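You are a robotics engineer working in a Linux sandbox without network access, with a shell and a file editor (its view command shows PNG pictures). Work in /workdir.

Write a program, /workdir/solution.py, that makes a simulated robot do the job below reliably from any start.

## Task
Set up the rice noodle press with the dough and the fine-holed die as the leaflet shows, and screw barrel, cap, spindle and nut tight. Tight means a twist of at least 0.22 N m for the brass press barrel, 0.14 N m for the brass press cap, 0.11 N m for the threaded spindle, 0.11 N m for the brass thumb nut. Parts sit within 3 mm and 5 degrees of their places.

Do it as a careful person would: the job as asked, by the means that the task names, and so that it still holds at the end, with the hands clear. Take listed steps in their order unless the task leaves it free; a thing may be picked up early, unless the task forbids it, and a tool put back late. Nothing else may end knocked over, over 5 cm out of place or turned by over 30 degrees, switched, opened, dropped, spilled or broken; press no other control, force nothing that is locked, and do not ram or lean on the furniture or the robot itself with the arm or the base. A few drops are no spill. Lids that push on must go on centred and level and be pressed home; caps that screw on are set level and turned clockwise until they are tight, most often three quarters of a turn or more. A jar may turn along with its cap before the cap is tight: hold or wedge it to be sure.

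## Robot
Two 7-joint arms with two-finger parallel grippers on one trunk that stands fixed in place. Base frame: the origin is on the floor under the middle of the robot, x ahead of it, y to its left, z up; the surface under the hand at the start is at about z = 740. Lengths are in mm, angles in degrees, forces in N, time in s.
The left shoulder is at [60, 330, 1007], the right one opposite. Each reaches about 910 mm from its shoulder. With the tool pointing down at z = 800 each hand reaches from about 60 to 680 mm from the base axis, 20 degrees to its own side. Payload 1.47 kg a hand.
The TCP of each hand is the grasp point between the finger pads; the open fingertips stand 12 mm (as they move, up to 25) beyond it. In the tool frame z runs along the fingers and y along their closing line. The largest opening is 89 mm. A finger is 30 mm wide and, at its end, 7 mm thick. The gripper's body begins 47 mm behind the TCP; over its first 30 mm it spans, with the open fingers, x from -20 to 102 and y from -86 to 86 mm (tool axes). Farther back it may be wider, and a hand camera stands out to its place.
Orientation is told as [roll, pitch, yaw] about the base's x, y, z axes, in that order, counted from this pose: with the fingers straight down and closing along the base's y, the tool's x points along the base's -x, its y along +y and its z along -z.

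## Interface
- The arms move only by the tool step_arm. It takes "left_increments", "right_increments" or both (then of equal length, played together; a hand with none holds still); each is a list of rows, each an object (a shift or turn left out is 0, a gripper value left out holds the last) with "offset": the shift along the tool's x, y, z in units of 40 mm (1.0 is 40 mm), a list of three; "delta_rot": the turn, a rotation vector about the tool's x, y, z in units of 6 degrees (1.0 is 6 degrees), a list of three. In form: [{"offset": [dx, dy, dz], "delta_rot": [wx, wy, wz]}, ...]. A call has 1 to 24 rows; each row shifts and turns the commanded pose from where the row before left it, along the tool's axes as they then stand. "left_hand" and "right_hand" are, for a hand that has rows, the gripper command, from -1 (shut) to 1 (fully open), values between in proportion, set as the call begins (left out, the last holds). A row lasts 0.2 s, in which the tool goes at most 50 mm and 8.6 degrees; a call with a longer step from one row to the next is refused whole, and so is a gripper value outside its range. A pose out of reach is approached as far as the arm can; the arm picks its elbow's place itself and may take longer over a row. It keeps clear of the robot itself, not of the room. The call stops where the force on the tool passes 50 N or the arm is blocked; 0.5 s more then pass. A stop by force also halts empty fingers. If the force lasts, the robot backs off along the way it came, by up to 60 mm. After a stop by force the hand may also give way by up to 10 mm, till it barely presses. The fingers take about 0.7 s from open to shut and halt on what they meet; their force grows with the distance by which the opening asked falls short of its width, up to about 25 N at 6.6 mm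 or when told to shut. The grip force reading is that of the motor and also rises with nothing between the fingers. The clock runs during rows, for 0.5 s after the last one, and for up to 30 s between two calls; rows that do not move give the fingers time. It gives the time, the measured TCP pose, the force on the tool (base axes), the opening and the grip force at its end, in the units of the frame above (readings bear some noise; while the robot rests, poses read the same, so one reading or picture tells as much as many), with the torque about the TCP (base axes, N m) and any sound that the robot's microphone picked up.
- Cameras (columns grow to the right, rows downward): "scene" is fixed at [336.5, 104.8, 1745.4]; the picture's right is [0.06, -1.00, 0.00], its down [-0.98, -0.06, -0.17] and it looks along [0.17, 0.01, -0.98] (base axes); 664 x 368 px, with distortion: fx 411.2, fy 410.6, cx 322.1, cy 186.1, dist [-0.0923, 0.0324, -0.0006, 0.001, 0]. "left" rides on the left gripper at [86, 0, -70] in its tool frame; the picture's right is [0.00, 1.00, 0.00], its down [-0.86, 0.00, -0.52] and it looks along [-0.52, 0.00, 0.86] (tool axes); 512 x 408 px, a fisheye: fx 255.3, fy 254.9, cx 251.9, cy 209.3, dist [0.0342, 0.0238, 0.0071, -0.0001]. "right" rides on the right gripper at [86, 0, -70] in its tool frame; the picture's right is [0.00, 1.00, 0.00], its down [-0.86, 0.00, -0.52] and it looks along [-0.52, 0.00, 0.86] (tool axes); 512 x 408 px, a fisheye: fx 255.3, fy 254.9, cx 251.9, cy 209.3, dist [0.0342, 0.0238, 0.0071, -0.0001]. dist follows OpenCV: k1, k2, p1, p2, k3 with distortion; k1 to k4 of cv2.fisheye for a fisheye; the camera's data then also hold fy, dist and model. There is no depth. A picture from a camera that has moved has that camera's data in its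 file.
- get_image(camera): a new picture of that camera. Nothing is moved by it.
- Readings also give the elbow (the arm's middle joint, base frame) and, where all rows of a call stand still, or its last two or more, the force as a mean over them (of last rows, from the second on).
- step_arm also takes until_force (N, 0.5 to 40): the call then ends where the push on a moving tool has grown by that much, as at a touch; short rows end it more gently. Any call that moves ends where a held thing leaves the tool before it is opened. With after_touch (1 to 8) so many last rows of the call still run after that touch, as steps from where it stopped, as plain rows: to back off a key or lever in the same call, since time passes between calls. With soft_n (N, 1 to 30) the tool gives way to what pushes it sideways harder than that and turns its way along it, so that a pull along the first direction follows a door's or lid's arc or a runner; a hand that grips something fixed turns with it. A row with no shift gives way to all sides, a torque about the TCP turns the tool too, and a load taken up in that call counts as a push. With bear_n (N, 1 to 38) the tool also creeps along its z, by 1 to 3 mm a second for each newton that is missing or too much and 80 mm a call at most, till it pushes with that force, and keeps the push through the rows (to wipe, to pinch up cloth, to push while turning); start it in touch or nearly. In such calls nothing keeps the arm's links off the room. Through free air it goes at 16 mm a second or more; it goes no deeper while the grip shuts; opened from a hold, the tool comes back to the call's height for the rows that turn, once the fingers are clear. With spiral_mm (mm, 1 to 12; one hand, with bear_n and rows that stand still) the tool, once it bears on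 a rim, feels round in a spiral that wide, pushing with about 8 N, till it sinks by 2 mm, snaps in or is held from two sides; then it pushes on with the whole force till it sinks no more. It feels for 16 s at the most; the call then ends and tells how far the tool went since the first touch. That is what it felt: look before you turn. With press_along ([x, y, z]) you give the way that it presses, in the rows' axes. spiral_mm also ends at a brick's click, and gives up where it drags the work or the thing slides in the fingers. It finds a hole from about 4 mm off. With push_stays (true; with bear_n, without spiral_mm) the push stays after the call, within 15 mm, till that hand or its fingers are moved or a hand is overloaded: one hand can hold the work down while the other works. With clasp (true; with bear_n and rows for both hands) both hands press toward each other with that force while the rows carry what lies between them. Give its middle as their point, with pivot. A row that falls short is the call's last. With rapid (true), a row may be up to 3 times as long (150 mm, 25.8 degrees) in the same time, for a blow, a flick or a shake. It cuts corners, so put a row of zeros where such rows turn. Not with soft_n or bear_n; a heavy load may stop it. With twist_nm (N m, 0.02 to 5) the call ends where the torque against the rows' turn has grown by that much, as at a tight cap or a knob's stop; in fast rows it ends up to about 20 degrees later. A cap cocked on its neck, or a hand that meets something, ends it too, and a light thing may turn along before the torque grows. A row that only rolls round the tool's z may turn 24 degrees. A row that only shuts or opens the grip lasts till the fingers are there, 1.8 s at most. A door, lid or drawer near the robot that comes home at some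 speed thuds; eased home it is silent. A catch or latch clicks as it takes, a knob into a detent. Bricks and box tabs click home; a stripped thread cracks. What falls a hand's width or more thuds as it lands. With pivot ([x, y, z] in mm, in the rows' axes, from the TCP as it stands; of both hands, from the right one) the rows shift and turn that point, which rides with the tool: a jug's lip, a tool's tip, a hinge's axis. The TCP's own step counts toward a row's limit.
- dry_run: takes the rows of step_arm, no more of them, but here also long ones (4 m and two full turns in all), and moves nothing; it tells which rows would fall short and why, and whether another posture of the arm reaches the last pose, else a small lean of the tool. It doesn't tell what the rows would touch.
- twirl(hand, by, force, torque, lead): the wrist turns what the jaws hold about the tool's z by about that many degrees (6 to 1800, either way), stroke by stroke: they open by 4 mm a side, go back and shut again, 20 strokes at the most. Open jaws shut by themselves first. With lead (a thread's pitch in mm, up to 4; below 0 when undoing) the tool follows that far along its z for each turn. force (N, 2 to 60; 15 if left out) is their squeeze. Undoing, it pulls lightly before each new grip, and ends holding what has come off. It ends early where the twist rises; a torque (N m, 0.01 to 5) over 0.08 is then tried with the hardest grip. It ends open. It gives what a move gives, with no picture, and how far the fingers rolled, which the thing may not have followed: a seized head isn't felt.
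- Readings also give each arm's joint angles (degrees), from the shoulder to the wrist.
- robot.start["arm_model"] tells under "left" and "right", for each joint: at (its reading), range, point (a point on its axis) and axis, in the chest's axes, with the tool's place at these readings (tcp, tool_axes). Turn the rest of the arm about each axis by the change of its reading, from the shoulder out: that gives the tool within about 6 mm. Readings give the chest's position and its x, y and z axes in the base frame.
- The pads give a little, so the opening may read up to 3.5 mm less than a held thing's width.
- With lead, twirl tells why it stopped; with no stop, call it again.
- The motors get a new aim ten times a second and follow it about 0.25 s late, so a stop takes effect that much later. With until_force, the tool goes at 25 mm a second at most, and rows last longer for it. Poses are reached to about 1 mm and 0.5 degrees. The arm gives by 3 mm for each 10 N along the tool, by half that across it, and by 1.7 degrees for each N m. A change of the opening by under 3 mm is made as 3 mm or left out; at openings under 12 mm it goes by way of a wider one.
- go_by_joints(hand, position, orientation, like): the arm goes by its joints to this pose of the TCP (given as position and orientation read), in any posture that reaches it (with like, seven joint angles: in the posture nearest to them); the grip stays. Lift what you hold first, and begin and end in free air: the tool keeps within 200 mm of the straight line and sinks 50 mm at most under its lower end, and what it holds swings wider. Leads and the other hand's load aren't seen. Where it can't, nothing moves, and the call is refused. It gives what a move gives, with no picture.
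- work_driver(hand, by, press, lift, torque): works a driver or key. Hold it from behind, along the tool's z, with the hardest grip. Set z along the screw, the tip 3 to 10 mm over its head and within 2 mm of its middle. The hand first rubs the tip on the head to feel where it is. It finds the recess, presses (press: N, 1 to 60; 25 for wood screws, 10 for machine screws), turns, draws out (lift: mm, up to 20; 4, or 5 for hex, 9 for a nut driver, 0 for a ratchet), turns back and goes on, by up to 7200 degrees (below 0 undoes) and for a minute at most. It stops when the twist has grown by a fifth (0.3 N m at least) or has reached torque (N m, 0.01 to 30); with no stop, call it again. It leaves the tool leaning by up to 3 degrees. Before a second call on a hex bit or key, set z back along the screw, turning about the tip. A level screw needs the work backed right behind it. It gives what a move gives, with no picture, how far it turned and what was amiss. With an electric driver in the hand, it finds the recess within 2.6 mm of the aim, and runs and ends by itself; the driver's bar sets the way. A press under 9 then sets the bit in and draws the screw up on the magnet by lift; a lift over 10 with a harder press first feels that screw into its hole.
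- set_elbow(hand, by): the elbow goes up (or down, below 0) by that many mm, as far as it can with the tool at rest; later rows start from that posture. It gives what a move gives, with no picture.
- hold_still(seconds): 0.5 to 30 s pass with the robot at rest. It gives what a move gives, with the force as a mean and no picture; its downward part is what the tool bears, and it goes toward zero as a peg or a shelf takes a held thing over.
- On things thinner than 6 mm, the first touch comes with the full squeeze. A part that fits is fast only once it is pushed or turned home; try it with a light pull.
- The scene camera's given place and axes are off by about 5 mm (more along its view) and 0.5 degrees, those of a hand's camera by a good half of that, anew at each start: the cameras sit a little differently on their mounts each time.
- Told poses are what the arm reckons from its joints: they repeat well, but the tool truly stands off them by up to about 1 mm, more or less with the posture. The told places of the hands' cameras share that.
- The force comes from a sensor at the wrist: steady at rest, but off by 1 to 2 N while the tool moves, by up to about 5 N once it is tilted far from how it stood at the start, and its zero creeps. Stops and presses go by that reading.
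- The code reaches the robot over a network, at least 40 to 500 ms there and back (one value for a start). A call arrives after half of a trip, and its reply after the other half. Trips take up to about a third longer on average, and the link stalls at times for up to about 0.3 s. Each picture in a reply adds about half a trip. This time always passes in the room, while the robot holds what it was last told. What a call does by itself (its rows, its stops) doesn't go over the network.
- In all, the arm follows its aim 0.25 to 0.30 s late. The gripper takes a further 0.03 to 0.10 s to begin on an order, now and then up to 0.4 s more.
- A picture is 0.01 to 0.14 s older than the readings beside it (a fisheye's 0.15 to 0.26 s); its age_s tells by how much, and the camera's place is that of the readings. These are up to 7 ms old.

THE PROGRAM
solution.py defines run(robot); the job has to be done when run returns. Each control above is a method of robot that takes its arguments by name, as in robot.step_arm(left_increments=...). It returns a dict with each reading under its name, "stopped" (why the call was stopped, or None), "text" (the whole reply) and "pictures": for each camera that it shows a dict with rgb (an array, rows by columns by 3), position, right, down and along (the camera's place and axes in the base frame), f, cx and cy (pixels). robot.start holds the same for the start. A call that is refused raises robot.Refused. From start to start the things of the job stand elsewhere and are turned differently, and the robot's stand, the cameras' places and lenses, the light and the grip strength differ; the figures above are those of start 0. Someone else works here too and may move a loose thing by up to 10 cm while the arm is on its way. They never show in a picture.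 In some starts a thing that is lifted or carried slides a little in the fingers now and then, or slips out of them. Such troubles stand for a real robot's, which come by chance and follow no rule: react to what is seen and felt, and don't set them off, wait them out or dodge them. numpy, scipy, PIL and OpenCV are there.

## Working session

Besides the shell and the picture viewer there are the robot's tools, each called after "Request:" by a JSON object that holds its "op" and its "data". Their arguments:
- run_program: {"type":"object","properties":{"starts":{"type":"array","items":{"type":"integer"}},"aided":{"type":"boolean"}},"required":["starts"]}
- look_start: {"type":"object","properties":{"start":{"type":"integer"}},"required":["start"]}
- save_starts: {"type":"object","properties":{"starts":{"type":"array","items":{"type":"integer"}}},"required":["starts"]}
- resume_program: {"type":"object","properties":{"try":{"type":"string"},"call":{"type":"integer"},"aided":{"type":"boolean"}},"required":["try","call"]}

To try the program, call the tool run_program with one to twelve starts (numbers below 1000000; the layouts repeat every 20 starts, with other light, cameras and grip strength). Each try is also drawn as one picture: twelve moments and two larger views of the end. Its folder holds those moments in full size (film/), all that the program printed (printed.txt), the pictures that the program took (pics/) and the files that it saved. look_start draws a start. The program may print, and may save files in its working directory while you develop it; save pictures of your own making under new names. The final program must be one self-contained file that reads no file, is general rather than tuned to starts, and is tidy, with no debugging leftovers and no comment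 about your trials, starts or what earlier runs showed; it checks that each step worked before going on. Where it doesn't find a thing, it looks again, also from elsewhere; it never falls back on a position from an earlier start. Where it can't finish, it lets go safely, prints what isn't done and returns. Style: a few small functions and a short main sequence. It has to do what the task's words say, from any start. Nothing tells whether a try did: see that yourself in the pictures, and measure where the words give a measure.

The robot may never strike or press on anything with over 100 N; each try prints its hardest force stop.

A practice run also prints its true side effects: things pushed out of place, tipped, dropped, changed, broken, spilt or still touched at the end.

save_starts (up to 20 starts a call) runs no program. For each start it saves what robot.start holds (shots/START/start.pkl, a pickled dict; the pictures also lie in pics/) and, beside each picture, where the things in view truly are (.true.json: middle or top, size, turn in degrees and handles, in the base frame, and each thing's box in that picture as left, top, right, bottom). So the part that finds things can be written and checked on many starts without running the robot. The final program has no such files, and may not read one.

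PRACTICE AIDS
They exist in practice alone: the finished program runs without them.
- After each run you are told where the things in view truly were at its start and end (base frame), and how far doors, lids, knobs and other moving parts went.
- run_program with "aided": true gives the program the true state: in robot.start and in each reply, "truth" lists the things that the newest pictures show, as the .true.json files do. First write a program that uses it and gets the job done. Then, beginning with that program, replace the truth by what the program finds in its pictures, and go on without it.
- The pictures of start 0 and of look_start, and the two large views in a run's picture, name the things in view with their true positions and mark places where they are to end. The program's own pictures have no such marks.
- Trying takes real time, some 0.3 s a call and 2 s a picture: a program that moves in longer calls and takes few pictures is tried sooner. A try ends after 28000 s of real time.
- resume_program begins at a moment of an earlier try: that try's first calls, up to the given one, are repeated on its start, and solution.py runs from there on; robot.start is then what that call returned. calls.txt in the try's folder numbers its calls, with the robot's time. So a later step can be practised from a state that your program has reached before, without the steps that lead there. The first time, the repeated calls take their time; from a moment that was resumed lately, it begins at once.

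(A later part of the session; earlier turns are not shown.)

```bash
cd /workdir; sed -n 420,830p dev/main.py
```

```text
    guess = np.r_[STILL, stand[:2]]
    for span in (8, 3, 1.5):
        sightings = []
        for view, (shape, height) in itertools.product(views, rings):
            view.remount(guess[:6])
            found = fit([view], shape, Pose(np.r_[guess[6:], 0]), span, span, span)
            sightings.append((view, height, view.axes @ (found.at + height * UP - view.eye)))
        guess = least_squares(misfit, guess, loss="soft_l1", f_scale=0.3, args=[sightings]).x
    return guess[:6], np.percentile(abs(misfit(guess, sightings)), 80)


def bare_table(view, middle):
    """The mask of the pixels that show plain table, which is what most of those around a place do."""
    shades = np.log(cv2.GaussianBlur(view.rgb, (0, 0), 1.5) + 0.05)
    hues = np.diff(shades)
    cells = GRID[::8, ::8]
    usual = np.median(sample(hues, view.pixels(cells))[(apart(cells, middle) < 220) & view.shows(cells)], 0)
    plain = (norm(hues - usual, axis=2) < 0.06) & (np.hypot(*np.gradient(shades[..., 1])) < 0.03)
    return cv2.morphologyEx(view.seen * plain, cv2.MORPH_OPEN, np.ones((5, 5)))


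def map_clutter(views, middle):
    """Posts (x, y, top, radius) that fill the space through which no view shows bare table."""
    cells = GRID[::8, ::8].reshape(-1, 3)
    levels = cells + np.arange(0, 160, 10)[:, None, None] * UP
    free = np.any([sample(bare_table(view, middle), view.pixels(levels)) > 0.9 for view in views], 0)
    tops = 10 * np.cumprod(~free, 0).sum(0)
    low, high = np.percentile(cells[free[0]], [0.5, 99.5], axis=0)
    beside_table = np.any((cells < low) | (cells > high), 1)
    tops[beside_table] = 50
    return np.c_[cells[:, :2], tops, 0 * tops + 6][tops > 0]


# ---------------------------------------------------------------- moving

class Arm:
    """One arm with its latest readings. Its wrist angle counts anticlockwise from above."""

    def __init__(self, robot, hand):
        self.robot, self.hand, self.side = robot, hand, 1 if hand == "left" else -1
        self.shoulder = np.add(robot.start["chest position"], robot.start["arm_model"][hand]["point"][0]) - TABLE
        self.mount, self.white = STILL, np.ones(3)
        self.read(robot.start)

    def read(self, reply):
        own = {name.removeprefix(f"{self.hand}_"): value for name, value in reply.items()}
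        self.at = own["position"] - TABLE
        self.axes = Rotation.from_euler("xyz", own["orientation"], degrees=True).as_matrix() @ DOWN
        self.wrist = self.side * own["joint angles"][6]
        self.load, self.twist = -own["contact_force"][2], own["ft_torque"][2]
        self.width, self.squeeze, self.stopped = own["grip_width"], own["gripper_force"], own["stopped"]

    def step(self, rows, opening=None, **options):
        """Plays rows of a shift and a turn in the tool's axes; tells why they were stopped, if so."""
        if opening is not None:
            options[f"{self.hand}_hand"] = 2 * min(opening / WIDEST, 1) - 1
        rows = [{"offset": (row[:3] / 40).tolist(), "delta_rot": (row[3:] / 6).tolist()} for row in rows]
        for first in range(0, len(rows), 24):
            self.read(self.robot.step_arm(**{f"{self.hand}_increments": rows[first:first + 24]}, **options))
            if self.stopped:
                break
        return self.stopped

    def grip(self, opening):
        self.step([STILL], opening)

    def grip_softly(self, opening):
        """Closes on something soft, anew if the fingers do not come to rest at the opening."""
        for tries_left in (2, 1, 0):
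            widths = []
            while len(widths) < 3 or len(widths) < 9 and np.ptp(widths[-3:]) > 0.55:
                self.grip(None if widths else opening)
                widths.append(self.width)
            if not tries_left or len(widths) < 9 and self.width < opening + 1.4:
                return
            self.grip(opening + 12)

    def holds(self, width):
        return -10 < self.width - width < 3 and self.squeeze > 0.8

    def look(self):
        self.step([STILL])
        picture = self.robot.get_image(camera=self.hand)["pictures"][self.hand]
        return View(picture, Pose(self.at, self.axes), self.width, self.mount, self.white)

    def wrist_at(self, pose):
        now, then = (bearing(tool.axes) - heading(tool.at - self.shoulder) for tool in (self, pose))
        return wrapped(self.wrist + then - now)

    def pointing_down(self, at, wrist):
        return Pose(at, turn((wrist - self.wrist_at(Pose(at, DOWN))) * UP) @ DOWN)

    def stretch(self, pose):
        """How far the wrist joint would be from the shoulder."""
        x, y, z = (pose.at - self.shoulder) @ pose.axes
        return np.hypot(np.hypot(x, y) - 76.3, z - 246.6)

    def within_reach(self, pose):
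        inward = (self.shoulder - pose.at) * FLAT / apart(self.shoulder, pose.at)
        for _ in range(4):
            pose = shifted(pose, max(self.stretch(pose) - REACH, 0) * inward)
        return pose

    def between(self, start, goal, pace):
        """Poses up to a goal, turning the way that keeps the wrist in its range."""
        first, last = (self.wrist_at(pose) + heading(pose.at - self.shoulder) for pose in (start, goal))
        way, swing = goal.at - start.at, (last - first) * UP
        lean = turn_between(turn(swing) @ start.axes, goal.axes)
        shares = np.linspace(0, 1, 2 + int(max(norm(way) / pace, (norm(swing) + norm(lean)) / 8.5)))[1:]
        return [Pose(start.at + share * way, turn(share * swing) @ start.axes @ turn(share * lean)) for share in shares]

    def move(self, *goals, pace=38, **options):
        """Goes through poses at so many mm a row, as near as the reach allows."""
        legs = itertools.pairwise([self, *goals])
        poses = [self] + [self.within_reach(pose) for start, goal in legs for pose in self.between(start, goal, pace)]
        rows = [np.r_[(b.at - a.at) @ a.axes, turn_between(a.axes, b.axes)] for a, b in itertools.pairwise(poses)]
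        return self.step(rows, **options)

    def settle(self, goal, within=0.35):
        """Goes to a pose nearby and corrects until it is met closely."""
        if self.move(goal):
            raise Trouble(self.stopped)
        for _ in range(5):
            if apart(goal.at, self.at) < within and abs(goal.at[2] - self.at[2]) < 0.7:
                return
            miss = np.r_[(goal.at - self.at) @ self.axes, turn_between(self.axes, goal.axes)]
            self.step([0.65 * miss, STILL])
        if norm(goal.at - self.at) > 2.5:
            raise Trouble("the hand does not get to its place")

    def lower(self, depth, pace=2.5, force=4):
        """Goes down until something is touched; tells whether it was."""
        return self.move(shifted(self, -depth * UP), pace=pace, until_force=force)

    def roll(self, angle, pace=24, **options):
        """Turns clockwise about the tool's axis at so many degrees a row; tells how far it got."""
        before, count = bearing(self.axes), 1 + int(abs(angle) / pace)
        self.step([np.r_[0, 0, 0, 0, 0, angle / count]] * count, **options)
        return wrapped(before - bearing(self.axes) - angle / 2) + angle / 2

    def balls(self, pose, opening):
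        """Balls (x, y, z, radius) that cover the hand and the forearm."""
        half, end = opening / 2, fingertip(opening)
        finger = (9, half + 4, end - 4, 6), (-9, half + 4, end - 4, 6), (0, half + 10, end - 30, 15)
        body = (0, half + 25, -40, 17), (0, 66, -69, 22), (0, 25, -69, 22), (0, 30, -115, 45)
        hand = np.array([(x, side * y, z, radius) for x, y, z, radius in finger + body for side in (-1, 1)]
                        + [(86, 0, -75, 22), (50, 0, -85, 15), (0, 0, -180, 45), (0, 0, -247, 45)])
        wrist = pose.at - 247 * pose.axes[:, 2]
        inward = (self.shoulder - wrist) * FLAT / apart(self.shoulder, wrist)
        bulge = 25 * self.side * np.cross(inward, UP)
        forearm = [(*wrist + (76 + along) * inward + bulge + along / 3 * UP, 72) for along in (0, 70, 140, 210)]
        return np.vstack([np.c_[pose.at + hand[:, :3] @ pose.axes.T, hand[:, 3]], forearm])


def gaps(balls, posts):
    """Each ball's distance from the nearest post."""
    beside = np.maximum(apart(balls[:, None], posts) - posts[:, 3], 0)
    above = np.maximum(balls[:, None, 2] - posts[:, 2], 0)
    return np.hypot(beside, above).min(1, initial=1000) - balls[:, 3]


class Bench:
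    """The two arms and what is known of the things before them."""

    def __init__(self, robot):
        self.arms = [Arm(robot, "left"), Arm(robot, "right")]
        self.press, self.leg_yaw, self.fitted = None, 0, []
        self.places, self.clutter, self.first_views, self.blocked = {}, None, [], []

    def other(self, arm):
        return self.arms[arm is self.arms[0]]

    def nearest_arm(self, place):
        return min(self.arms, key=lambda arm: apart(arm.shoulder, place))

    def posts(self, without, fitted):
        """The stand and the other parts as posts (x, y, top, radius), with these parts fitted."""
        posts = [(*self.press[:2], 35, 75), (*self.press[:2], 94, 36)]
        posts += [(*spot + 6 * UP, 11) for spot in self.press + legs(self.leg_yaw)]
        for name in self.places.keys() - {without}:
            at = self.press + PARTS[name].seat * UP if name in fitted else self.places[name].at
            posts += [(*at + top * UP, radius + 2) for radius, _, top in PARTS[name].shape.drums]
            if name == "crank" and (name in self.fitted or name not in fitted):
                lever = (0, 0, 10), (20, 0, 10), (40, 0, 10), (60, 0, 10), (72, 0, 50)
                posts += [(*at + self.places[name].axes @ spot, 12) for spot in lever]
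        return np.array(posts)

    def travel(self, arm, goal, opening=None, overhang=25):
        """Sends the other arm aside, then crosses above everything and comes down at the goal."""
        if abs(self.other(arm).at[1]) < 400:
            self.park(self.other(arm))
        self.cross(arm, goal, opening, overhang)

    def park(self, arm):
        place = np.array([400, 450 * arm.side, 350])
        self.cross(arm, arm.pointing_down(place, np.clip(arm.wrist, -120, 120)), None, 25)

    def cross(self, arm, goal, opening, overhang):
        height = skyline(self.fitted) + overhang + 20
        over = arm.within_reach(at_least(goal, height))
        if arm.at[2] < height - 10 and arm.move(at_least(arm, height)) or arm.move(over, opening=opening):
            raise Trouble(arm.stopped)
        if norm(arm.at - over.at) > 8 or norm(turn_between(arm.axes, over.axes)) > 8:
            orientation = Rotation.from_matrix(over.axes @ DOWN).as_euler("xyz", degrees=True).tolist()
            position = (over.at + TABLE).tolist()
            arm.read(arm.robot.go_by_joints(hand=arm.hand, position=position, orientation=orientation))
        if goal.at[2] < height - 1 and arm.move(at_least(goal, height), goal, pace=15, until_force=8):
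            raise Trouble(arm.stopped)


def press_shape(fitted):
    """The outside of the press with the parts fitted so far."""
    outer = [PARTS[name] for name in fitted if PARTS[name].turns]
    drums = [(radius, part.seat + low, part.seat + high) for part in outer for radius, low, high in part.shape.drums]
    holes = [(radius, part.seat + height) for part in outer for radius, height in part.shape.holes]
    return STAND._replace(drums=STAND.drums + drums, holes=STAND.holes + holes)


def legs(yaw):
    """Points along the three legs of the stand, from its middle."""
    leg = np.array([(46, 0, 80), (58, 0, 76), (64, 0, 55), (74, 0, 8)])
    return np.vstack([leg @ turn((yaw + third) * UP).T for third in (0, 120, 240)])


def skyline(fitted):
    """The height of the tallest thing on the table."""
    return 300 if "crank" in fitted else max(top_of(press_shape(fitted)), 140)


# ---------------------------------------------------------------- finding things

def look_round(bench, arm, wrist=-WRIST_RANGE):
    """Views of the table from high on an arm's own side."""
    views = []
    for x in (600, 430):
        place = np.array([x, 150 * arm.side, max(250, skyline(bench.fitted) + 45)])
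        bench.travel(arm, arm.pointing_down(place, wrist * arm.side), WIDEST)
        views.append(arm.look())
    return views


def fresh_views(bench):
    """Yields one set of views of the whole table after another, each from other sides."""
    for wrist in (-WRIST_RANGE, 110, 0):
        yield [view for arm in bench.arms for view in look_round(bench, arm, wrist)]


def spot_press(bench, views):
    """Notes where the views show the press; tells whether they do."""
    shape = press_shape(bench.fitted)
    found = [] if bench.press is None else [fit(views, shape, Pose(bench.press), 5, 5)]
    if not found or found[0].score < 1.5 * CONVINCING:
        found = ranked(found + search(views, shape, 0, bench.press))
    if found:
        bench.press = found[0].at
        bench.leg_yaw = min(range(0, 120, 4), key=lambda yaw: colours(views, bench.press + legs(yaw)).mean())
    return bool(found)


def spot_part(bench, views, name):
    """Notes where the views show a loose part, near where it was if that is known; tells whether they do."""
    part, was, others = PARTS[name], bench.places.pop(name, None), bench.posts(name, bench.fitted)
    found = [pose for height in {part.rest, 0} for pose in search(views, part.shape, height, was and was.at)
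             if apart(others[:, :3], pose.at).min() > 25]
    found += ranked([fit(views, part.shape, was, 4, 4)] if was else [])
    found = [pose for pose in found if looks_like(views, name, pose)]
    if found:
        expected = was.at[2] if was else part.rest
        bench.places[name] = max(found, key=lambda pose: pose.score + 0.08 * (abs(pose.at[2] - expected) < 2))
    return bool(found)


def look_closely(bench, place):
    """Views of a place from three sides, from as low as there is room."""
    arm, posts, views = bench.nearest_arm(place), np.vstack([bench.posts(None, bench.fitted), bench.clutter]), []
    for wrist in (-120, 0, 120):
        tool = arm.pointing_down(place + 85 * UP, wrist)
        while gaps(arm.balls(arm.within_reach(tool), WIDEST), posts).min() < 12:
            tool = shifted(tool, 10 * UP)
        bench.travel(arm, tool, WIDEST)
        views.append(arm.look())
    return views


def spot_fallen(bench, views, name):
    """Notes how a part lies that has fallen on the table or the press since the survey; tells whether it has."""
    part, fallen, leads = PARTS[name], FALLEN[name], []
    on_press = bench.press + max(part.entry - 2, top_of(press_shape(bench.fitted)) - 12) * UP
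    leaflet = [x for x, _, top, _ in bench.clutter if top > 150 and x > bench.press[0]] or GRID.max()
    for spot in [on_press, *new_spots(bench.first_views, views, part.brass, np.percentile(leaflet, 15))]:
        guess = resting_near(views, fallen, spot)
        novelty = guess.score - fit(bench.first_views, fallen.shape, guess, 1.5, 1.5, 1.5).score
        leads.append((novelty, spot[2], guess.at + guess.axes @ hull(fallen.shape)[1]))
    for novelty, floor, middle in sorted(leads, key=lambda lead: -lead[0])[:4]:
        if novelty < 0.05:
            break
        close = look_closely(bench, middle)
        pose = resting_near(close, fallen, middle * FLAT + floor * UP)
        if pose.score > fallen.sure and looks_like(close, name, pose):
            bench.places[name] = pose
            return True
    return False


def find_press(bench, *first_views):
    if not any(spot_press(bench, views) for views in itertools.chain(first_views, fresh_views(bench))):
        raise Trouble("the press is nowhere to be seen")


def find_part(bench, name):
    if not any(spot_fallen(bench, views, name) or spot_part(bench, views, name) for views in fresh_views(bench)):
        raise Trouble(f"the {name} is nowhere to be seen")


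def calibrate(bench, arm):
    """Learns how a hand's camera sits by looking at the stand from several sides; gives the views."""
    bench.travel(arm, arm.pointing_down(bench.press + 190 * UP, 120 * arm.side), WIDEST)
    views = [arm.look()]
    arm.white = np.median(views[0].picture["rgb"][:260], (0, 1)) / TABLE_TINT
    for wrist, height in ((120, 125), (0, 125), (0, 190), (-120, 190), (-120, 125)):
        arm.move(arm.pointing_down(bench.press + height * UP, wrist * arm.side))
        views.append(arm.look())
    mount, misfit = solve_mount(views, bench.press)
    stand = fit(views, STAND, Pose(bench.press), 8, 8)
    if misfit > 0.5 or min(fit([view], STAND, stand).score for view in views) < CONVINCING:
        raise Trouble("the views of the stand disagree")
    arm.mount, bench.press = mount, stand.at
    return views


def survey(bench):
    """Finds the stand, the parts and the clutter around them."""
    find_press(bench, [arm.look() for arm in bench.arms])
    close, wide = [], bench.first_views
    for arm in bench.arms:
        close += persist(calibrate, bench, arm)
        wide += look_round(bench, arm)
    bench.clutter = map_clutter(close + wide, bench.press)
    for name in PARTS:
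        spot_part(bench, wide, name) or spot_part(bench, close, name)


# ---------------------------------------------------------------- fetching parts

Grasp = namedtuple("Grasp", "cost room arm tool lean place")


class Hold:
    """A part in a hand, with its pose in the tool's frame."""

    def __init__(self, name, grasp):
        self.name, self.part, self.arm, self.lean = name, PARTS[name], grasp.arm, grasp.lean
        self.origin = Pose(self.arm.at, grasp.tool.axes)
        self.note(grasp.place, self.origin)

    def note(self, pose, tool):
        self.offset, self.axes = (pose.at - tool.at) @ tool.axes * [1, 0, 1], tool.axes.T @ pose.axes

    def pose(self):
        return Pose(self.arm.at + self.arm.axes @ self.offset, self.arm.axes @ self.axes)

    def height(self):
        """The height of the part's underside, as long as it is held."""
        if not self.firm():
            raise Trouble(f"the {self.name} slipped out")
        return self.pose().at[2]

    def firm(self):
        return self.arm.holds(self.part.width)

    def upright_at(self, place, wrist):
        """The tool's pose that holds the part upright at a place."""
        axes = self.arm.pointing_down(place, wrist).axes
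        axes = turn(np.degrees(np.cross(axes @ self.axes @ UP, UP))) @ axes
        return Pose(place - axes @ self.offset, axes)

    def look(self):
        """Notes if the part has slid or drooped in the fingers; gives the view of what lies beyond it."""
        view, was, shape, droop = self.arm.look(), self.pose(), self.part.shape, 0
        if self.name == "crank":
            shape, droop = shape._replace(lines=[*shape.lines, (KNOB, 50), (KNOB[3:8], 10)]), 12
        now = fit([view], shape, Pose(was.at - 5 * UP, was.axes @ turn([0, droop, 0])), z=6, tilt=droop)
        slid = was.at[2] - now.at[2] > 2.5 or turn_between(was.axes, now.axes)[1] > 2.5
        if slid and now.score > 1.1 * fit([view], shape, was, z=1.2).score:
            self.note(now, self.arm)
        rims = [arc(radius, height) for radius, _, top in shape.drums for height in (0, top)]
        rims += [line([*corner, 0], [*corner, height]) for corners, height in shape.lines for corner in corners]
        view.blank(self.pose().at + np.vstack(rims)[:, :3] @ self.pose().axes.T)
        return view


def pinching(part, place, yaw, lean):
    """The tool's pose that pinches a part from its top, with the fingertips clear of the table."""
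    axes = place.axes @ turn(yaw * UP) @ turn([0, lean, 0]) @ DOWN
    tips = Pose(place.at + part.pinch * place.axes[:, 2], axes)
    return shifted(at_least(tips, 1 + 15 * abs(axes[2, 0])), -fingertip(part.width) * axes[:, 2])


def straddling(fallen, place, yaw, lean):
    """The tool's pose that grips a toppled part across its axis, camera away from its top; None at a wrong yaw."""
    axis = place.axes[:, 2]
    axes = turn((heading(axis) + yaw) * UP) @ turn([0, lean, 0]) @ DOWN
    x, y, z = axis @ axes
    if x > 0.1 or abs(y) > 0.1 or z < -0.26:
        return None
    across = axes[:, 2] - z * axis
    middle = fallen.shape.drums_at + (fallen.pinch - 15 * norm(across)) * UP
    tips = Pose(place.at + place.axes @ middle + 10 * across, axes)
    return shifted(at_least(tips, 2 + 15 * abs(axes[2, 0])), -fingertip(fallen.width) * axes[:, 2])
```

```bash
cd /workdir; sed -n 830,1230p dev/main.py
```

```text
def either_end_up(name, place):
    """A part's pose, and the reversed one if both of its ends are alike."""
    if name not in ("die", "barrel", "dough"):
        return [place]
    return [place, Pose(place.at + 2 * place.axes @ hull(FALLEN[name].shape)[1], place.axes @ DOWN)]


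def reaches_press(bench, arm, name):
    """Whether an arm can hold a part just clear of the press."""
    part, earlier = PARTS[name], list(PARTS)[:list(PARTS).index(name)]
    height = top_of(press_shape(earlier)) + 8 + part.pinch + fingertip(part.width)
    return arm.stretch(Pose(bench.press + height * UP, DOWN)) < REACH


def grasps(bench, name, place, fitted, arms, leans):
    """Yields the ways in which the arms can get at a part, with the room that each leaves."""
    part, gripping = (FALLEN[name], straddling) if toppled(place) else (PARTS[name], pinching)
    posts, distance = bench.posts(name, fitted), apart(bench.clutter[:, :3], place.at)
    clutter = bench.clutter[((distance > part.width / 2 + 25) | toppled(place)) & (distance < 170)]
    for arm, yaw, lean in itertools.product(arms, range(0, 360, 180 if part.shape.lines else 15), leans):
        tool = gripping(part, place, yaw, lean)
        if not tool or arm.stretch(shifted(tool, 40 * UP)) > REACH:
            continue
        if abs(arm.wrist_at(tool)) > WRIST_RANGE + 20 * toppled(place):
            continue
        way_in = [arm.within_reach(at_least(tool, height)) for height in np.linspace(0, skyline(fitted) + 45, 7)]
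        balls = [arm.balls(pose, part.width + LEEWAY) for pose in way_in]
        room = np.min([gaps(some, posts) for some in balls], 0)
        crowding = np.sum(np.maximum(30 - room, 0) ** 2) + np.sum(np.clip(12 - gaps(balls[0], clutter), 0, 25) ** 2)
        effort = 10 * abs(lean) + 0.2 * arm.stretch(tool) + (arm.wrist_at(tool) / 60) ** 4
        blocked = sum(apart(tool.at, at) < 12 and abs(tool.axes[:, 1] @ jaws) > 0.9 for at, jaws in bench.blocked)
        cost = crowding + effort + 2e4 * abs(tool.axes[2, 1]) + 5e3 * blocked
        yield Grasp(cost, 0 if blocked else room.min(), arm, tool, lean, place)


def straight_grasp(bench, name, place, fitted):
    """The best roomy grasp from straight above by an arm that also reaches the press, if there is one."""
    arms = [arm for arm in bench.arms if reaches_press(bench, arm, name)]
    return cheapest(grasp for grasp in grasps(bench, name, place, fitted, arms, [0]) if grasp.room > 4)


def cheapest(choices):
    return min(choices, key=lambda grasp: grasp.cost, default=None)


def hover(bench, name):
    """Brings an open hand just above a loose part, following it if it has been moved."""
    part, views = PARTS[name], []
    for _ in range(5):
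        place = bench.places[name]
        grasp = straight_grasp(bench, name, place, bench.fitted)
        grasp = grasp or cheapest(grasps(bench, name, place, bench.fitted, bench.arms, LEANS))
        if not grasp:
            raise Trouble(f"the {name} is out of reach")
        bench.travel(grasp.arm, shifted(grasp.tool, (top_of(part.shape) - part.pinch + 15) * UP), part.width + LEEWAY)
        views = views[-1:] + [grasp.arm.look()]
        if not spot_part(bench, views, name):
            break
        seen = bench.places[name]
        if norm(seen.at - place.at) < 6 and norm(turn_between(place.axes, seen.axes)) < 10:
            tool = Pose(grasp.tool.at + seen.at - place.at, seen.axes @ place.axes.T @ grasp.tool.axes)
            return grasp._replace(tool=tool, place=seen)
    raise Trouble(f"the {name} is not where it seemed to be")


def close_on(arm, name, width):
    """Shuts the fingers on a part, softly on the dough."""
    if name == "dough":
        arm.grip_softly(width - 5.8)
    else:
        arm.grip(0)
    if not arm.holds(width):
        arm.grip(width + LEEWAY)
        raise Trouble(f"the fingers did not close on the {name}")


def pick_upright(bench, name):
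    """Grips a standing part and tells how it sits in the hand."""
    part, grasp = PARTS[name], hover(bench, name)
    arm, tool = grasp.arm, grasp.tool
    del bench.places[name]
    arm.settle(at_least(tool, arm.at[2]), 0.8)
    if arm.move(tool, pace=5, until_force=6) and arm.at[2] > tool.at[2] + 2:
        bench.places[name] = grasp.place
        bench.blocked.append((tool.at, tool.axes[:, 1]))
        raise Trouble(f"the fingers met something beside the {name}")
    place = fit([arm.look()], part.shape, grasp.place, 3, 3)
    if place.score < 0.8 * CONVINCING:
        raise Trouble(f"the {name} is not between the fingers")
    arm.settle(shifted(tool, place.at - grasp.place.at), 0.5)
    close_on(arm, name, part.width)
    return Hold(name, grasp._replace(place=place))


def feel_down(grasp, fallen, height):
    """Lowers the fingers round a toppled part, at other spots along it if they meet something."""
    arm, back = grasp.arm, (10 - fallen.pinch) / 3 * grasp.place.axes[:, 2] * FLAT
    for share, aside in ((0, 0), (1, 0), (0, 3), (0, -3), (1.5, 3), (1.5, -3)):
        tool = shifted(grasp.tool, share * back + aside * grasp.tool.axes[:, 1])
        arm.settle(at_least(tool, height), 0.8)
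        if not arm.move(tool, pace=4, until_force=5):
            return
        if arm.at[2] < tool.at[2] + 4:
            return arm.move(shifted(arm, 2.5 * UP))
        arm.move(at_least(arm, height))
    raise Trouble("the fingers find no room beside a fallen part")


def pick_toppled(bench, name):
    """Grips a toppled part across its axis, if possible leaving free an arm that reaches the press."""
    fallen, places = FALLEN[name], filter(toppled, either_end_up(name, bench.places.pop(name)))
    choices = [grasp for place in places for grasp in grasps(bench, name, place, bench.fitted, bench.arms, LEANS)]
    if not choices:
        raise Trouble(f"the fallen {name} is out of reach")
    grasp = min(choices, key=lambda grasp: grasp.cost - 1000 * reaches_press(bench, bench.other(grasp.arm), name))
    arm, above = grasp.arm, shifted(grasp.tool, (fallen.width / 2 + 35) * UP)
    bench.travel(arm, above, fallen.width + 10)
    feel_down(grasp, fallen, above.at[2])
    close_on(arm, name, fallen.width)
    return grasp._replace(tool=Pose(arm.at, grasp.tool.axes))


def present(bench, grasp):
    """Holds a toppled part high between the arms, its top toward the other hand; gives its pose there."""
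    giver, side = grasp.arm, grasp.arm.side
    offset, axes = (grasp.place.at - grasp.tool.at) @ grasp.tool.axes, grasp.tool.axes.T @ grasp.place.axes
    lean = np.degrees(np.arccos(np.clip(-axes[2, 2], -1, 1))) / 2
    meeting = Pose(np.array([380, 0, skyline(bench.fitted) + lean + 20]),
                   turn([-lean * side, 0, 0]) @ turn(-90 * side * UP) @ DOWN)
    bench.travel(giver, meeting, overhang=40)
    giver.settle(meeting, 1)
    return Pose(giver.at + giver.axes @ (offset * [1, 0, 1]), giver.axes @ axes)


def hand_over(bench, name, grasp):
    """Passes a toppled part to the other hand, which takes it from its top with the fingers crosswise."""
    giver, taker, place = grasp.arm, bench.other(grasp.arm), present(bench, grasp)
    part = PARTS[name]._replace(pinch=10) if name == "nut" else PARTS[name]
    tools = [pinching(part, place, yaw, 0) for yaw in range(0, 360, 180 if part.shape.lines else 3)]
    tool = min(tools, key=lambda tool: 1000 * abs(tool.axes[:, 1] @ giver.axes[:, 1]) + abs(taker.wrist_at(tool)))
    try:
        bench.cross(taker, shifted(tool, 130 * place.axes[:, 2]), part.width + LEEWAY, 25)
        taker.settle(shifted(tool, 60 * place.axes[:, 2]), 0.8)
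        taker.move(tool, pace=4, until_force=8)
        taker.settle(tool, 0.5)
        close_on(taker, name, part.width)
    except Trouble:
        taker.move(shifted(taker, 100 * place.axes[:, 2]))
        bench.travel(giver, shifted(grasp.tool, 2 * UP), overhang=40)
        raise
    finally:
        giver.grip(FALLEN[name].width + LEEWAY)
    hold = Hold(name, grasp._replace(arm=taker, tool=tool, lean=0, place=place))
    giver.move(shifted(giver, -100 * giver.axes[:, 2]))
    bench.travel(taker, taker.pointing_down(taker.at, 0), overhang=hold.offset[2] + 5)
    hold.origin = hold.upright_at(grasp.tool.at * FLAT, 0)
    return hold


def pick(bench, name):
    """Gets a loose part into a hand, however it lies, and tells how it sits there."""
    if name not in bench.places:
        find_part(bench, name)
    if toppled(bench.places[name]):
        hold = hand_over(bench, name, pick_toppled(bench, name))
        if hold.part.rest:
            return hold
        move_to_free_spot(bench, hold, bench.fitted)
    return pick_upright(bench, name)


def put_down(bench, hold, tool):
    """Sets a held part down gently where the tool's pose puts it, or else where the hand was stopped."""
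    arm = hold.arm
    try:
        bench.travel(arm, shifted(tool, 40 * UP), overhang=hold.offset[2] + 5)
        arm.settle(shifted(tool, 35 * UP), 0.7)
    finally:
        arm.lower(hold.height() + 3, pace=3)
        place = hold.pose()
        bench.places[hold.name] = Pose(place.at, turn(heading(place.axes[:, 0]) * UP))
        arm.grip(hold.part.width + LEEWAY)


def move_to_free_spot(bench, hold, fitted):
    """Puts a held part on bare table where it can be gripped straight once these parts are fitted."""
    name, cells = hold.name, GRID[::16, ::16].reshape(-1, 3)
    room = gaps(np.c_[cells, cells[:, 2]], np.vstack([bench.clutter, bench.posts(name, bench.fitted)]))
    axes = turn(heading(hold.pose().axes[:, 0]) * UP)
    for cell in cells[np.argsort(0.1 * apart(cells, hold.origin.at) - np.minimum(room, 70))][:80]:
        place = Pose(cell - axes @ hull(FALLEN[name].shape)[1] * FLAT, axes)
        grasp = cheapest(grasps(bench, name, place, bench.fitted, [hold.arm], [hold.lean]))
        if grasp and grasp.room > 10 and straight_grasp(bench, name, shifted(place, 20 * UP), fitted):
            return put_down(bench, hold, grasp.tool)
    put_down(bench, hold, hold.origin)
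    raise Trouble(f"there is no free spot for the {name}")


def make_handy(bench, name, fitted):
    """Moves a part that could not be gripped straight once these parts are fitted."""
    if name in bench.places and not PARTS[name].rest and not straight_grasp(bench, name, bench.places[name], fitted):
        move_to_free_spot(bench, pick(bench, name), fitted)


# ---------------------------------------------------------------- fitting parts

def starting_wrist(bench, hold):
    """Wound back for a thread; for the crank, so that its knob ends out of the way to the nut."""
    if hold.name == "crank" and "nut" in bench.places:
        toward_nut = bench.places["nut"].at - bench.press
        return min(range(-40, WRIST_RANGE - 10, 10),
                   key=lambda wrist: toward_nut @ hold.upright_at(bench.press, wrist - 50).axes @ hold.axes[:, 0])
    return WRIST_RANGE - 15 if hold.part.turns or hold.name == "crank" else np.clip(hold.arm.wrist, -120, 120)


def line_up(bench, hold):
    """Holds a part just above the press, on its axis."""
    wrist, top = starting_wrist(bench, hold), top_of(press_shape(bench.fitted))
    for aside in (70, -70, 70, -70) if hold.name == "crank" else (0, 0, 70, -70, 0):
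        tool, expected = hold.upright_at(bench.press + (top + 25) * UP, wrist), bench.press
        bench.travel(hold.arm, shifted(tool, aside * tool.axes[:, 1]), overhang=hold.offset[2] + 5)
        view = hold.look()
        if hold.axes[2, 2] > -0.96:
            raise Trouble(f"the {hold.name} hangs askew in the fingers")
        if spot_press(bench, [view]) and apart(bench.press, expected) < 4:
            hold.arm.move(hold.upright_at(bench.press + (top + 15) * UP, wrist))
            return hold.arm.settle(hold.upright_at(bench.press + (top + 5) * UP, wrist))
    raise Trouble("the press is not where it seemed to be")


def set_in(hold):
    """Lowers a part to its entry, feeling for the opening if it lands on the rim."""
    arm, entry = hold.arm, hold.part.entry
    hangs = hold.name in ("dough", "piston")
    for feel in (False, False, True, True):
        if feel and hold.name != "dough":
            arm.step([STILL] * 3, bear_n=4, spiral_mm=3)
        if not arm.lower(max(hold.height() - entry, 0) + (0 if hangs else 9)) and not hangs:
            raise Trouble(f"the {hold.name} met nothing")
        if hold.height() < entry + (8 if hold.name == "spindle" else 2):
            return
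        hold.look()
    arm.move(shifted(arm, 4 * UP))
    if arm.load < 8:
        raise Trouble(f"the {hold.name} does not go in")
    arm.move(shifted(arm, -4 * UP))  # The press hangs on it, so its thread has caught.


def slip_on_square(hold):
    """Turns the crank on the spindle with a slight wiggle until it drops over the square."""
    arm, down = hold.arm, -hold.axes[:, 2]
    start, pressing = Pose(arm.at, arm.axes), {"pivot": hold.offset.tolist(), "press_along": down.tolist()}
    for wiggle in (0.7, 1.1, 0.9, 1.6):
        circling = np.diff(wiggle * np.exp(2j * np.pi * np.arange(10) / 4.5))
        shifts = [hold.axes @ [way.real, way.imag, 0] for way in circling]
        arm.step([np.r_[wiggle * hold.axes[:, 0], 0, 0, 0]])
        for _ in range(8):
            arm.step([np.r_[shift, 1.5 * down] for shift in shifts], bear_n=4, twist_nm=0.08, **pressing)
            if arm.stopped or hold.height() < hold.part.entry - 3:
                arm.step([np.r_[shift / 2, 0, 0, 0] for shift in shifts], bear_n=6, **pressing)
            if hold.height() < hold.part.seat + 3.5:
                return
        arm.move(Pose(start.at + 4 * UP, arm.axes), shifted(start, 4 * UP))
        arm.settle(shifted(start, 3 * UP))
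        arm.lower(12)
    raise Trouble("the crank does not go over the square")


def twist_up(arm, twist, slack):
    """Turns on in small steps until a twist is felt; gives the highest that was."""
    felt = [0]
    while felt[-1] < twist and len(felt) < 15 and arm.wrist > -WRIST_RANGE - 15:
        arm.roll(3)
        felt.append(arm.twist - slack)
    return max(felt)


def screw(bench, hold):
    """Screws a part home stroke by stroke: briskly at first, slowly toward the seat."""
    arm, part = hold.arm, PARTS[hold.name]
    whole, turned, slack = 360 * part.turns, 0, arm.twist
    for _ in range(2 * part.turns + 5):
        stroke, brisk = arm.wrist + WRIST_RANGE, whole - 70 - turned
        if brisk > 10:
            turned += arm.roll(min(stroke, brisk), bear_n=4, twist_nm=1.3 * part.twist)
        else:
            turned += arm.roll(stroke, 6, twist_nm=0.6 * part.twist)
        if arm.stopped and twist_up(arm, 1.6 * part.twist, slack) > 1.3 * part.twist:
            return
        arm.grip(part.width + 8)
        arm.roll(arm.wrist - WRIST_RANGE)
        height = np.interp(turned, [0, whole], [part.entry, part.seat]) + part.pinch + fingertip(part.width)
        arm.settle(arm.pointing_down(bench.press + height * UP, arm.wrist), 0.5)
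        slack = arm.twist
        close_on(arm, hold.name, part.width)
    raise Trouble(f"the {hold.name} does not get tight")


def fills_press(views, part, seat):
    """Whether a part's brass, or else its white, shows all round inside the press."""
    _, green, blue = colours(views, seat.at + arc(15, top_of(part.shape))[:, :3]).T + 0.05
    low, high = np.percentile(1 - blue / green, [20, 70])
    return low > 0.3 if part.brass else high < 0.25 and len(green) > 1


def is_seated(bench, arm, name, axes=LEVEL):
    """Looks whether a part sits in its place; one that lies deep in the press is looked at from right above."""
    part, deep = PARTS[name], name in ("die", "dough")
    shape = Shape(part.shape.drums[-1:]) if name == "piston" else part.shape
    for wrist in (np.clip(arm.wrist, -120, 120), 60, -60):
        tool = arm.pointing_down(bench.press + (skyline([*bench.fitted, name]) + 45) * UP, wrist)
        arm.move(at_least(arm, tool.at[2]))
        bench.travel(arm, shifted(tool, -70 * deep * tool.axes[:, 0]), WIDEST)
        views = [arm.look()]
        if spot_press(bench, views):
            seat = Pose(bench.press + part.seat * UP, axes)
            seen = fit(views, shape, shifted(seat, 4 * UP), z=7, tilt=10 * (name == "crank"))
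            near = seen.score > 0.8 * CONVINCING and norm(seen.at - seat.at) < (7 if name == "crank" else 3)
            if fills_press(views, part, seat) if deep else near:
                bench.places[name] = seat
                return True
    return False


def bring_to_press(bench, hold):
    """Takes a held part to its entry; if that fails, puts it back."""
    if hold.lean or not reaches_press(bench, hold.arm, hold.name):
        move_to_free_spot(bench, hold, bench.fitted)
        raise Trouble(f"the {hold.name} needs another grip")
    try:
        if norm(hold.pose().at - bench.press - hold.part.entry * UP) > 3:
            line_up(bench, hold)
            set_in(hold)
        if hold.name == "crank":
            slip_on_square(hold)
    except Trouble:
        if hold.firm():
            put_down(bench, hold, hold.origin)
        raise


def install(bench, name):
    """Fetches a part, fits it to the press and checks that it sits there."""
    may_have_fallen_in = name not in bench.places and name in ("die", "dough", "piston")
    if may_have_fallen_in and is_seated(bench, bench.nearest_arm(bench.press), name):
        return
    hold = pick(bench, name)
    bring_to_press(bench, hold)
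    try:
        if hold.part.turns:
            screw(bench, hold)
    finally:
        hold.arm.grip(hold.part.width + 7)
    if not is_seated(bench, hold.arm, name, hold.pose().axes):
        raise Trouble(f"the {name} does not sit in its place")


def persist(step, bench, *arguments):
    """Does a step; if it runs into trouble, looks where the press stands and begins anew, a few times."""
    for tries_left in reversed(range(5)):
        try:
            return step(bench, *arguments)
        except Trouble:
            if not tries_left:
                raise
            find_press(bench)


def run(robot):
    bench, order = Bench(robot), list(PARTS)
    try:
        survey(bench)
        for index, name in enumerate(order):
            persist(make_handy, bench, name, order[:index])
        for name in order:
            persist(install, bench, name)
            bench.fitted.append(name)
    except (Trouble, robot.Refused) as trouble:
        print(f"Not fitted: {', '.join(order[len(bench.fitted):])} ({trouble}).")
    for arm in bench.arms:
        with suppress(Trouble, robot.Refused):
            bench.park(arm)
```

```bash
cd /workdir; cat dev/build.sh dev/ed.py dev/wrap.py dev/drop2.py dev/lg.sh; ls dev runs | head -100
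```

```text
#!/bin/bash
# build.sh [extra files]: debug build with pictures at the handover
cd /workdir/dev; (sed 's/^        close_on(taker, name, part.width)$/        taker.look(); giver.look(); close_on(taker, name, part.width)/; s/^    close_on(arm, name, fallen.width)$/    arm.look(); close_on(arm, name, fallen.width)/' main.py; cat "$@" wrap.py) > ../solution.py
s=open('/workdir/dev/main.py').read()
def rep(a,b,n=1):
    global s
    assert s.count(a)==n,(s.count(a),a)
    s=s.replace(a,b)
def between(a,b,new):
    global s
    i=s.index(a); j=s.index(b,i); s=s[:i]+new+s[j:]
def save(): open('/workdir/dev/main.py','w').write(s)


# ---- development logging
import pickle, sys, time, traceback
np.set_printoptions(precision=1, suppress=True, linewidth=250)
_run = run
def _stack():
    f, names, part = sys._getframe(2), [], ''
    while f and f.f_code.co_name != 'run':
        n = f.f_code.co_name
        if n not in ('persist', '<genexpr>', 'step', 'call', '_look', 'cross', 'install'): names.append(n)
        if n in ('install', 'make_handy'): part = f.f_locals['name']
        f = f.f_back
    return part + ':' + '>'.join(names[::-1])
class _Spy:
    def __init__(s, robot):
        s.r, s.start, s.Refused = robot, robot.start, robot.Refused
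        s.log = open('log.txt', 'w'); s.truth = {}; s.D = []; s.n = 0; s.note(robot.start); s.t = 0
    def note(s, rep):
        t = rep.get('truth')
        if t:
            for x in (t.get('things', t) if isinstance(t, dict) else t): s.truth[x['name']] = x
    def __getattr__(s, name):
        def call(**kw):
            rep = getattr(s.r, name)(**kw); s.n += 1; s.note(rep)
            if name != 'get_image':
                h = kw.get('hand') or ('left' if 'left_increments' in kw else 'right'); s.t = rep['time']
                extra = [l for l in rep['text'].split('\n') if not l.startswith(('left_', 'right_', 'chest', 'time', 'left joints', 'right joints', 'taken'))]
                print(s.n, s.t, _stack(), h[0], rep[h + '_position'], rep[h + '_orientation'], 'F', rep[h + '_contact_force'], 'T', rep[h + '_ft_torque'], 'w', rep[h + '_grip_width'], rep[h + '_gripper_force'],
                      'j', [round(j) for j in rep[h + '_joint angles']][::2], *['!! ' + e[:170] for e in extra], file=s.log, flush=True)
            return rep
        return call
def run(robot):
    spy = _Spy(robot); look = Arm.look; benches = []
    init = Bench.__init__
    def _init(self, r): benches.append(self); init(self, r)
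    Bench.__init__ = _init
    def _look(self):
        v = look(self); tag = _stack(); k = {'die': 'fine'}.get(tag.split(':')[0], tag.split(':')[0]); b = benches[0]
        spy.D.append(dict(tag=tag, n=spy.n, hand=self.hand, pic={**v.picture, 'rgb': cv2.imencode('.png', v.picture['rgb'])[1]}, tcp=self.at + TABLE, R=self.axes, w=self.width, mount=self.mount, white=self.white, truth=dict(spy.truth),
                          press=b.press, fitted=list(b.fitted), loose={k: tuple(p) for k, p in b.places.items()}))
        out = []
        for n, t in spy.truth.items():
            if k and k in n: out += ['TRUE', t['centre'], 'bottom', t['foot_top_z'][0] - 740, 'tilt', t['tilt'], 'yaw', t['yaw'], 'rel', (np.array(t['centre']) - TABLE - self.at) @ self.axes]
            if 'press stand' in n:
                a = np.radians(t['yaw'] + 90); out += ['ring', np.array(t['centre'][:2]) - 4.5 * np.array([np.cos(a), np.sin(a)]), t['yaw'], 'known', b.press]
        print(spy.n, 'LOOK', len(spy.D) - 1, tag, *out, file=spy.log, flush=True)
        return v
    Arm.look = _look
    note = Hold.note
    def _note(self, pose, tool):
        old = getattr(self, 'offset', None), getattr(self, 'axes', None); note(self, pose, tool)
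        if old[0] is not None: print('SLID', spy.n, spy.t, _stack(), self.offset - old[0], turn_between(old[1], self.axes))
    Hold.note = _note
    def _trouble(self, text):
        Exception.__init__(self, text); print('TROUBLE', spy.n, spy.t, _stack(), text[:60]); print('TROUBLE', _stack(), text, file=spy.log, flush=True)
    Trouble.__init__ = _trouble
    try:
        _run(spy)
    finally:
        pickle.dump(spy.D, open('data.pkl', 'wb')); pickle.dump(benches[0].clutter, open('clutter.pkl', 'wb')); print('calls', spy.n, 'time', spy.t, 'cpu', round(time.process_time()))


_line_up, _run0, _plan = line_up, run, {}
def line_up(bench, hold):
    rng, arm = _plan['rng'], hold.arm
    if hold.name not in _plan['parts']:
        return _line_up(bench, hold)
    _plan['parts'].remove(hold.name)
    top = shifted(arm, rng.uniform(90, 150) * UP); arm.move(top)
    if rng.random() < 0.4:
        top = shifted(at_least(top, skyline(bench.fitted) + hold.offset[2] + 25), rng.uniform(0, 0.5) * (bench.press - top.at) * FLAT); arm.move(top)
    arm.move(Pose(top.at, turn(-arm.axes[:, 1] * rng.uniform(0, 10 if hold.name in ('dough', 'die', 'spindle') else 20 if hold.name == 'barrel' else 45)) @ top.axes))
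    arm.move(shifted(arm, 37 * UP), opening=hold.part.width + 3); arm.step([STILL] * 5)
    raise Trouble('DROPPED')


def run(robot):
    rng = _plan['rng'] = np.random.default_rng(int(robot.start['pictures']['left']['rgb'].sum()))
    _plan['parts'] = list(rng.choice(list(PARTS), 3, replace=False))
    _run0(robot)
#!/bin/bash
# lg.sh run start pattern
grep -E "$3" /workdir/runs/$(printf %03d $1)_start$2/log.txt | sed -E 's/stopped in row ([0-9]+) \((left|right) hand\): /r\1 /; s/the force on the tool changed.*/touch/; s/; the commanded.*//; s/, /,/g; s/ j \[.*,(-?[0-9]+)\]/ j7 \1/; s/ +/ /g' | cut -c1-${4:-200}
dev:
aided1.py
ba.py
build.sh
cam.py
data.py
drop.py
drop2.py
ed.py
fall.py
lg.sh
lib0.py
main.py
main_012.py
main_013.py
main_015.py
mont.py
p1.py
vis.py
vt.py
wrap.py

runs:
002_start0
003_start0
004_start0
005_start0
006_start0
007_start0
008_start0
009_start1
009_start10
009_start18
009_start5
010_start10
011_start1
011_start12
011_start13
011_start15
011_start17
011_start2
011_start3
011_start5
011_start7
011_start8
012_start10
012_start16
012_start4
013_start0
013_start10
013_start11
013_start12
013_start14
013_start16
013_start17
013_start18
013_start19
013_start4
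013_start6
013_start9
014_start1
014_start11
014_start13
014_start15
014_start16
014_start18
014_start19
014_start2
014_start3
014_start5
014_start7
014_start8
015_start0
015_start1
015_start2
015_start3
015_start4
015_start5
015_start6
016_start20
016_start21
016_start22
016_start23
016_start24
016_start25
016_start26
016_start27
016_start28
016_start29
016_start30
016_start31
017_start22
018_start23
019_start23
020_start10
020_start12
020_start32
020_start33
020_start34
020_start35
```

```bash
cd /workdir; cat dev/vt.py tmp/x1.py; ls runs/024_start49; cat runs/024_start49/printed.txt | tail -30
```

```text
import sys; sys.path.insert(0,'/workdir/dev')
from data import *
from data import run as _load
from main import *
import pickle,time
np.set_printoptions(precision=2,suppress=True,linewidth=200)
def V(d,m=None): return View(d['pic'],Pose(d['tcp']-TABLE,d['R']),d.get('w',88.7),d.get('mount',STILL) if m is None else m,d['white'])
def draw(v,items,sc=3,half=90,c=None):
    im=v.picture['rgb'].copy(); im[v.seen==0]=im[v.seen==0]*.7+np.array([0,0,70])
    if c is None: c=v.pixels(items[0].mean(0)[None])[0]
    x0,y0=int(c.real)-half,int(c.imag)-half
    M=np.array([[sc,0,-x0*sc],[0,sc,-y0*sc]],float); o=cv2.warpAffine(im,M,(int(2*half*sc),)*2,flags=cv2.INTER_CUBIC)
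    for P,col in zip(items,[(0,255,255),(255,0,255),(0,255,0)]*5):
        for p in v.pixels(P): cv2.circle(o,(int(round((p.real-x0)*sc)),int(round((p.imag-y0)*sc))),1,col,-1)
    return o
def pts(v,sh,p): return p.at+outline(sh,(v.eye-p.at)@p.axes)[:,:3]@p.axes.T
KEY=dict(die='fine')
def true_pose(d,k):
    t=T(d,KEY.get(k,k)); p=np.r_[t['centre'][:2],t['foot_top_z'][0]-740.]; A=LEVEL
    if k=='crank': A=turn(t['yaw']*UP); p-=34.5*A[:,0]
    return Pose(p,A)
class FakeRobot:
    def __init__(s,k): s.start=pickle.load(open(f'/workdir/shots/{k%20}/start.pkl','rb'))

def load(s,n):
    D=_load(s,n); W={}
    for d in D:
        if 'calibrate' in d['tag'] and d['hand'] not in W: W[d['hand']]=np.median(d['pic']['rgb'][:260],(0,1))/TABLE_TINT
    for d in D: d.setdefault('white',W.get(d['hand'],np.ones(3)))
    return D
import sys; sys.path.insert(0,'/workdir/dev')
from vt import *
import re
ims=[];L=[]
for a in sys.argv[2:]:
    s,pat,*sl=a.split(',')
    D=[d for d in load(int(s),sys.argv[1]) if re.search(pat,d['tag'])]
    for d in ([D[int(i)] for i in sl] if sl else D): ims.append(d['pic']['rgb']); L.append(f"{s} {d['n']} {d['tag'][-28:]}")
sheet(ims,4,labels=L,rot=False,sc=.9)
calls.txt
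clutter.pkl
data.pkl
film
film.png
log.txt
pics
printed.txt
solution.py
TROUBLE 102 128.4 barrel:bring_to_press>line_up DROPPED
TROUBLE 272 491.6 barrel:screw the barrel does not get tight
TROUBLE 469 917.9 barrel:screw the barrel does not get tight
TROUBLE 695 1403.2 barrel:screw the barrel does not get tight
TROUBLE 821 1678.2 barrel:screw the barrel does not get tight
Not fitted: barrel, dough, piston, cap, spindle, crank, nut (the barrel does not get tight).
calls 825 time 1684.8 cpu 191
```

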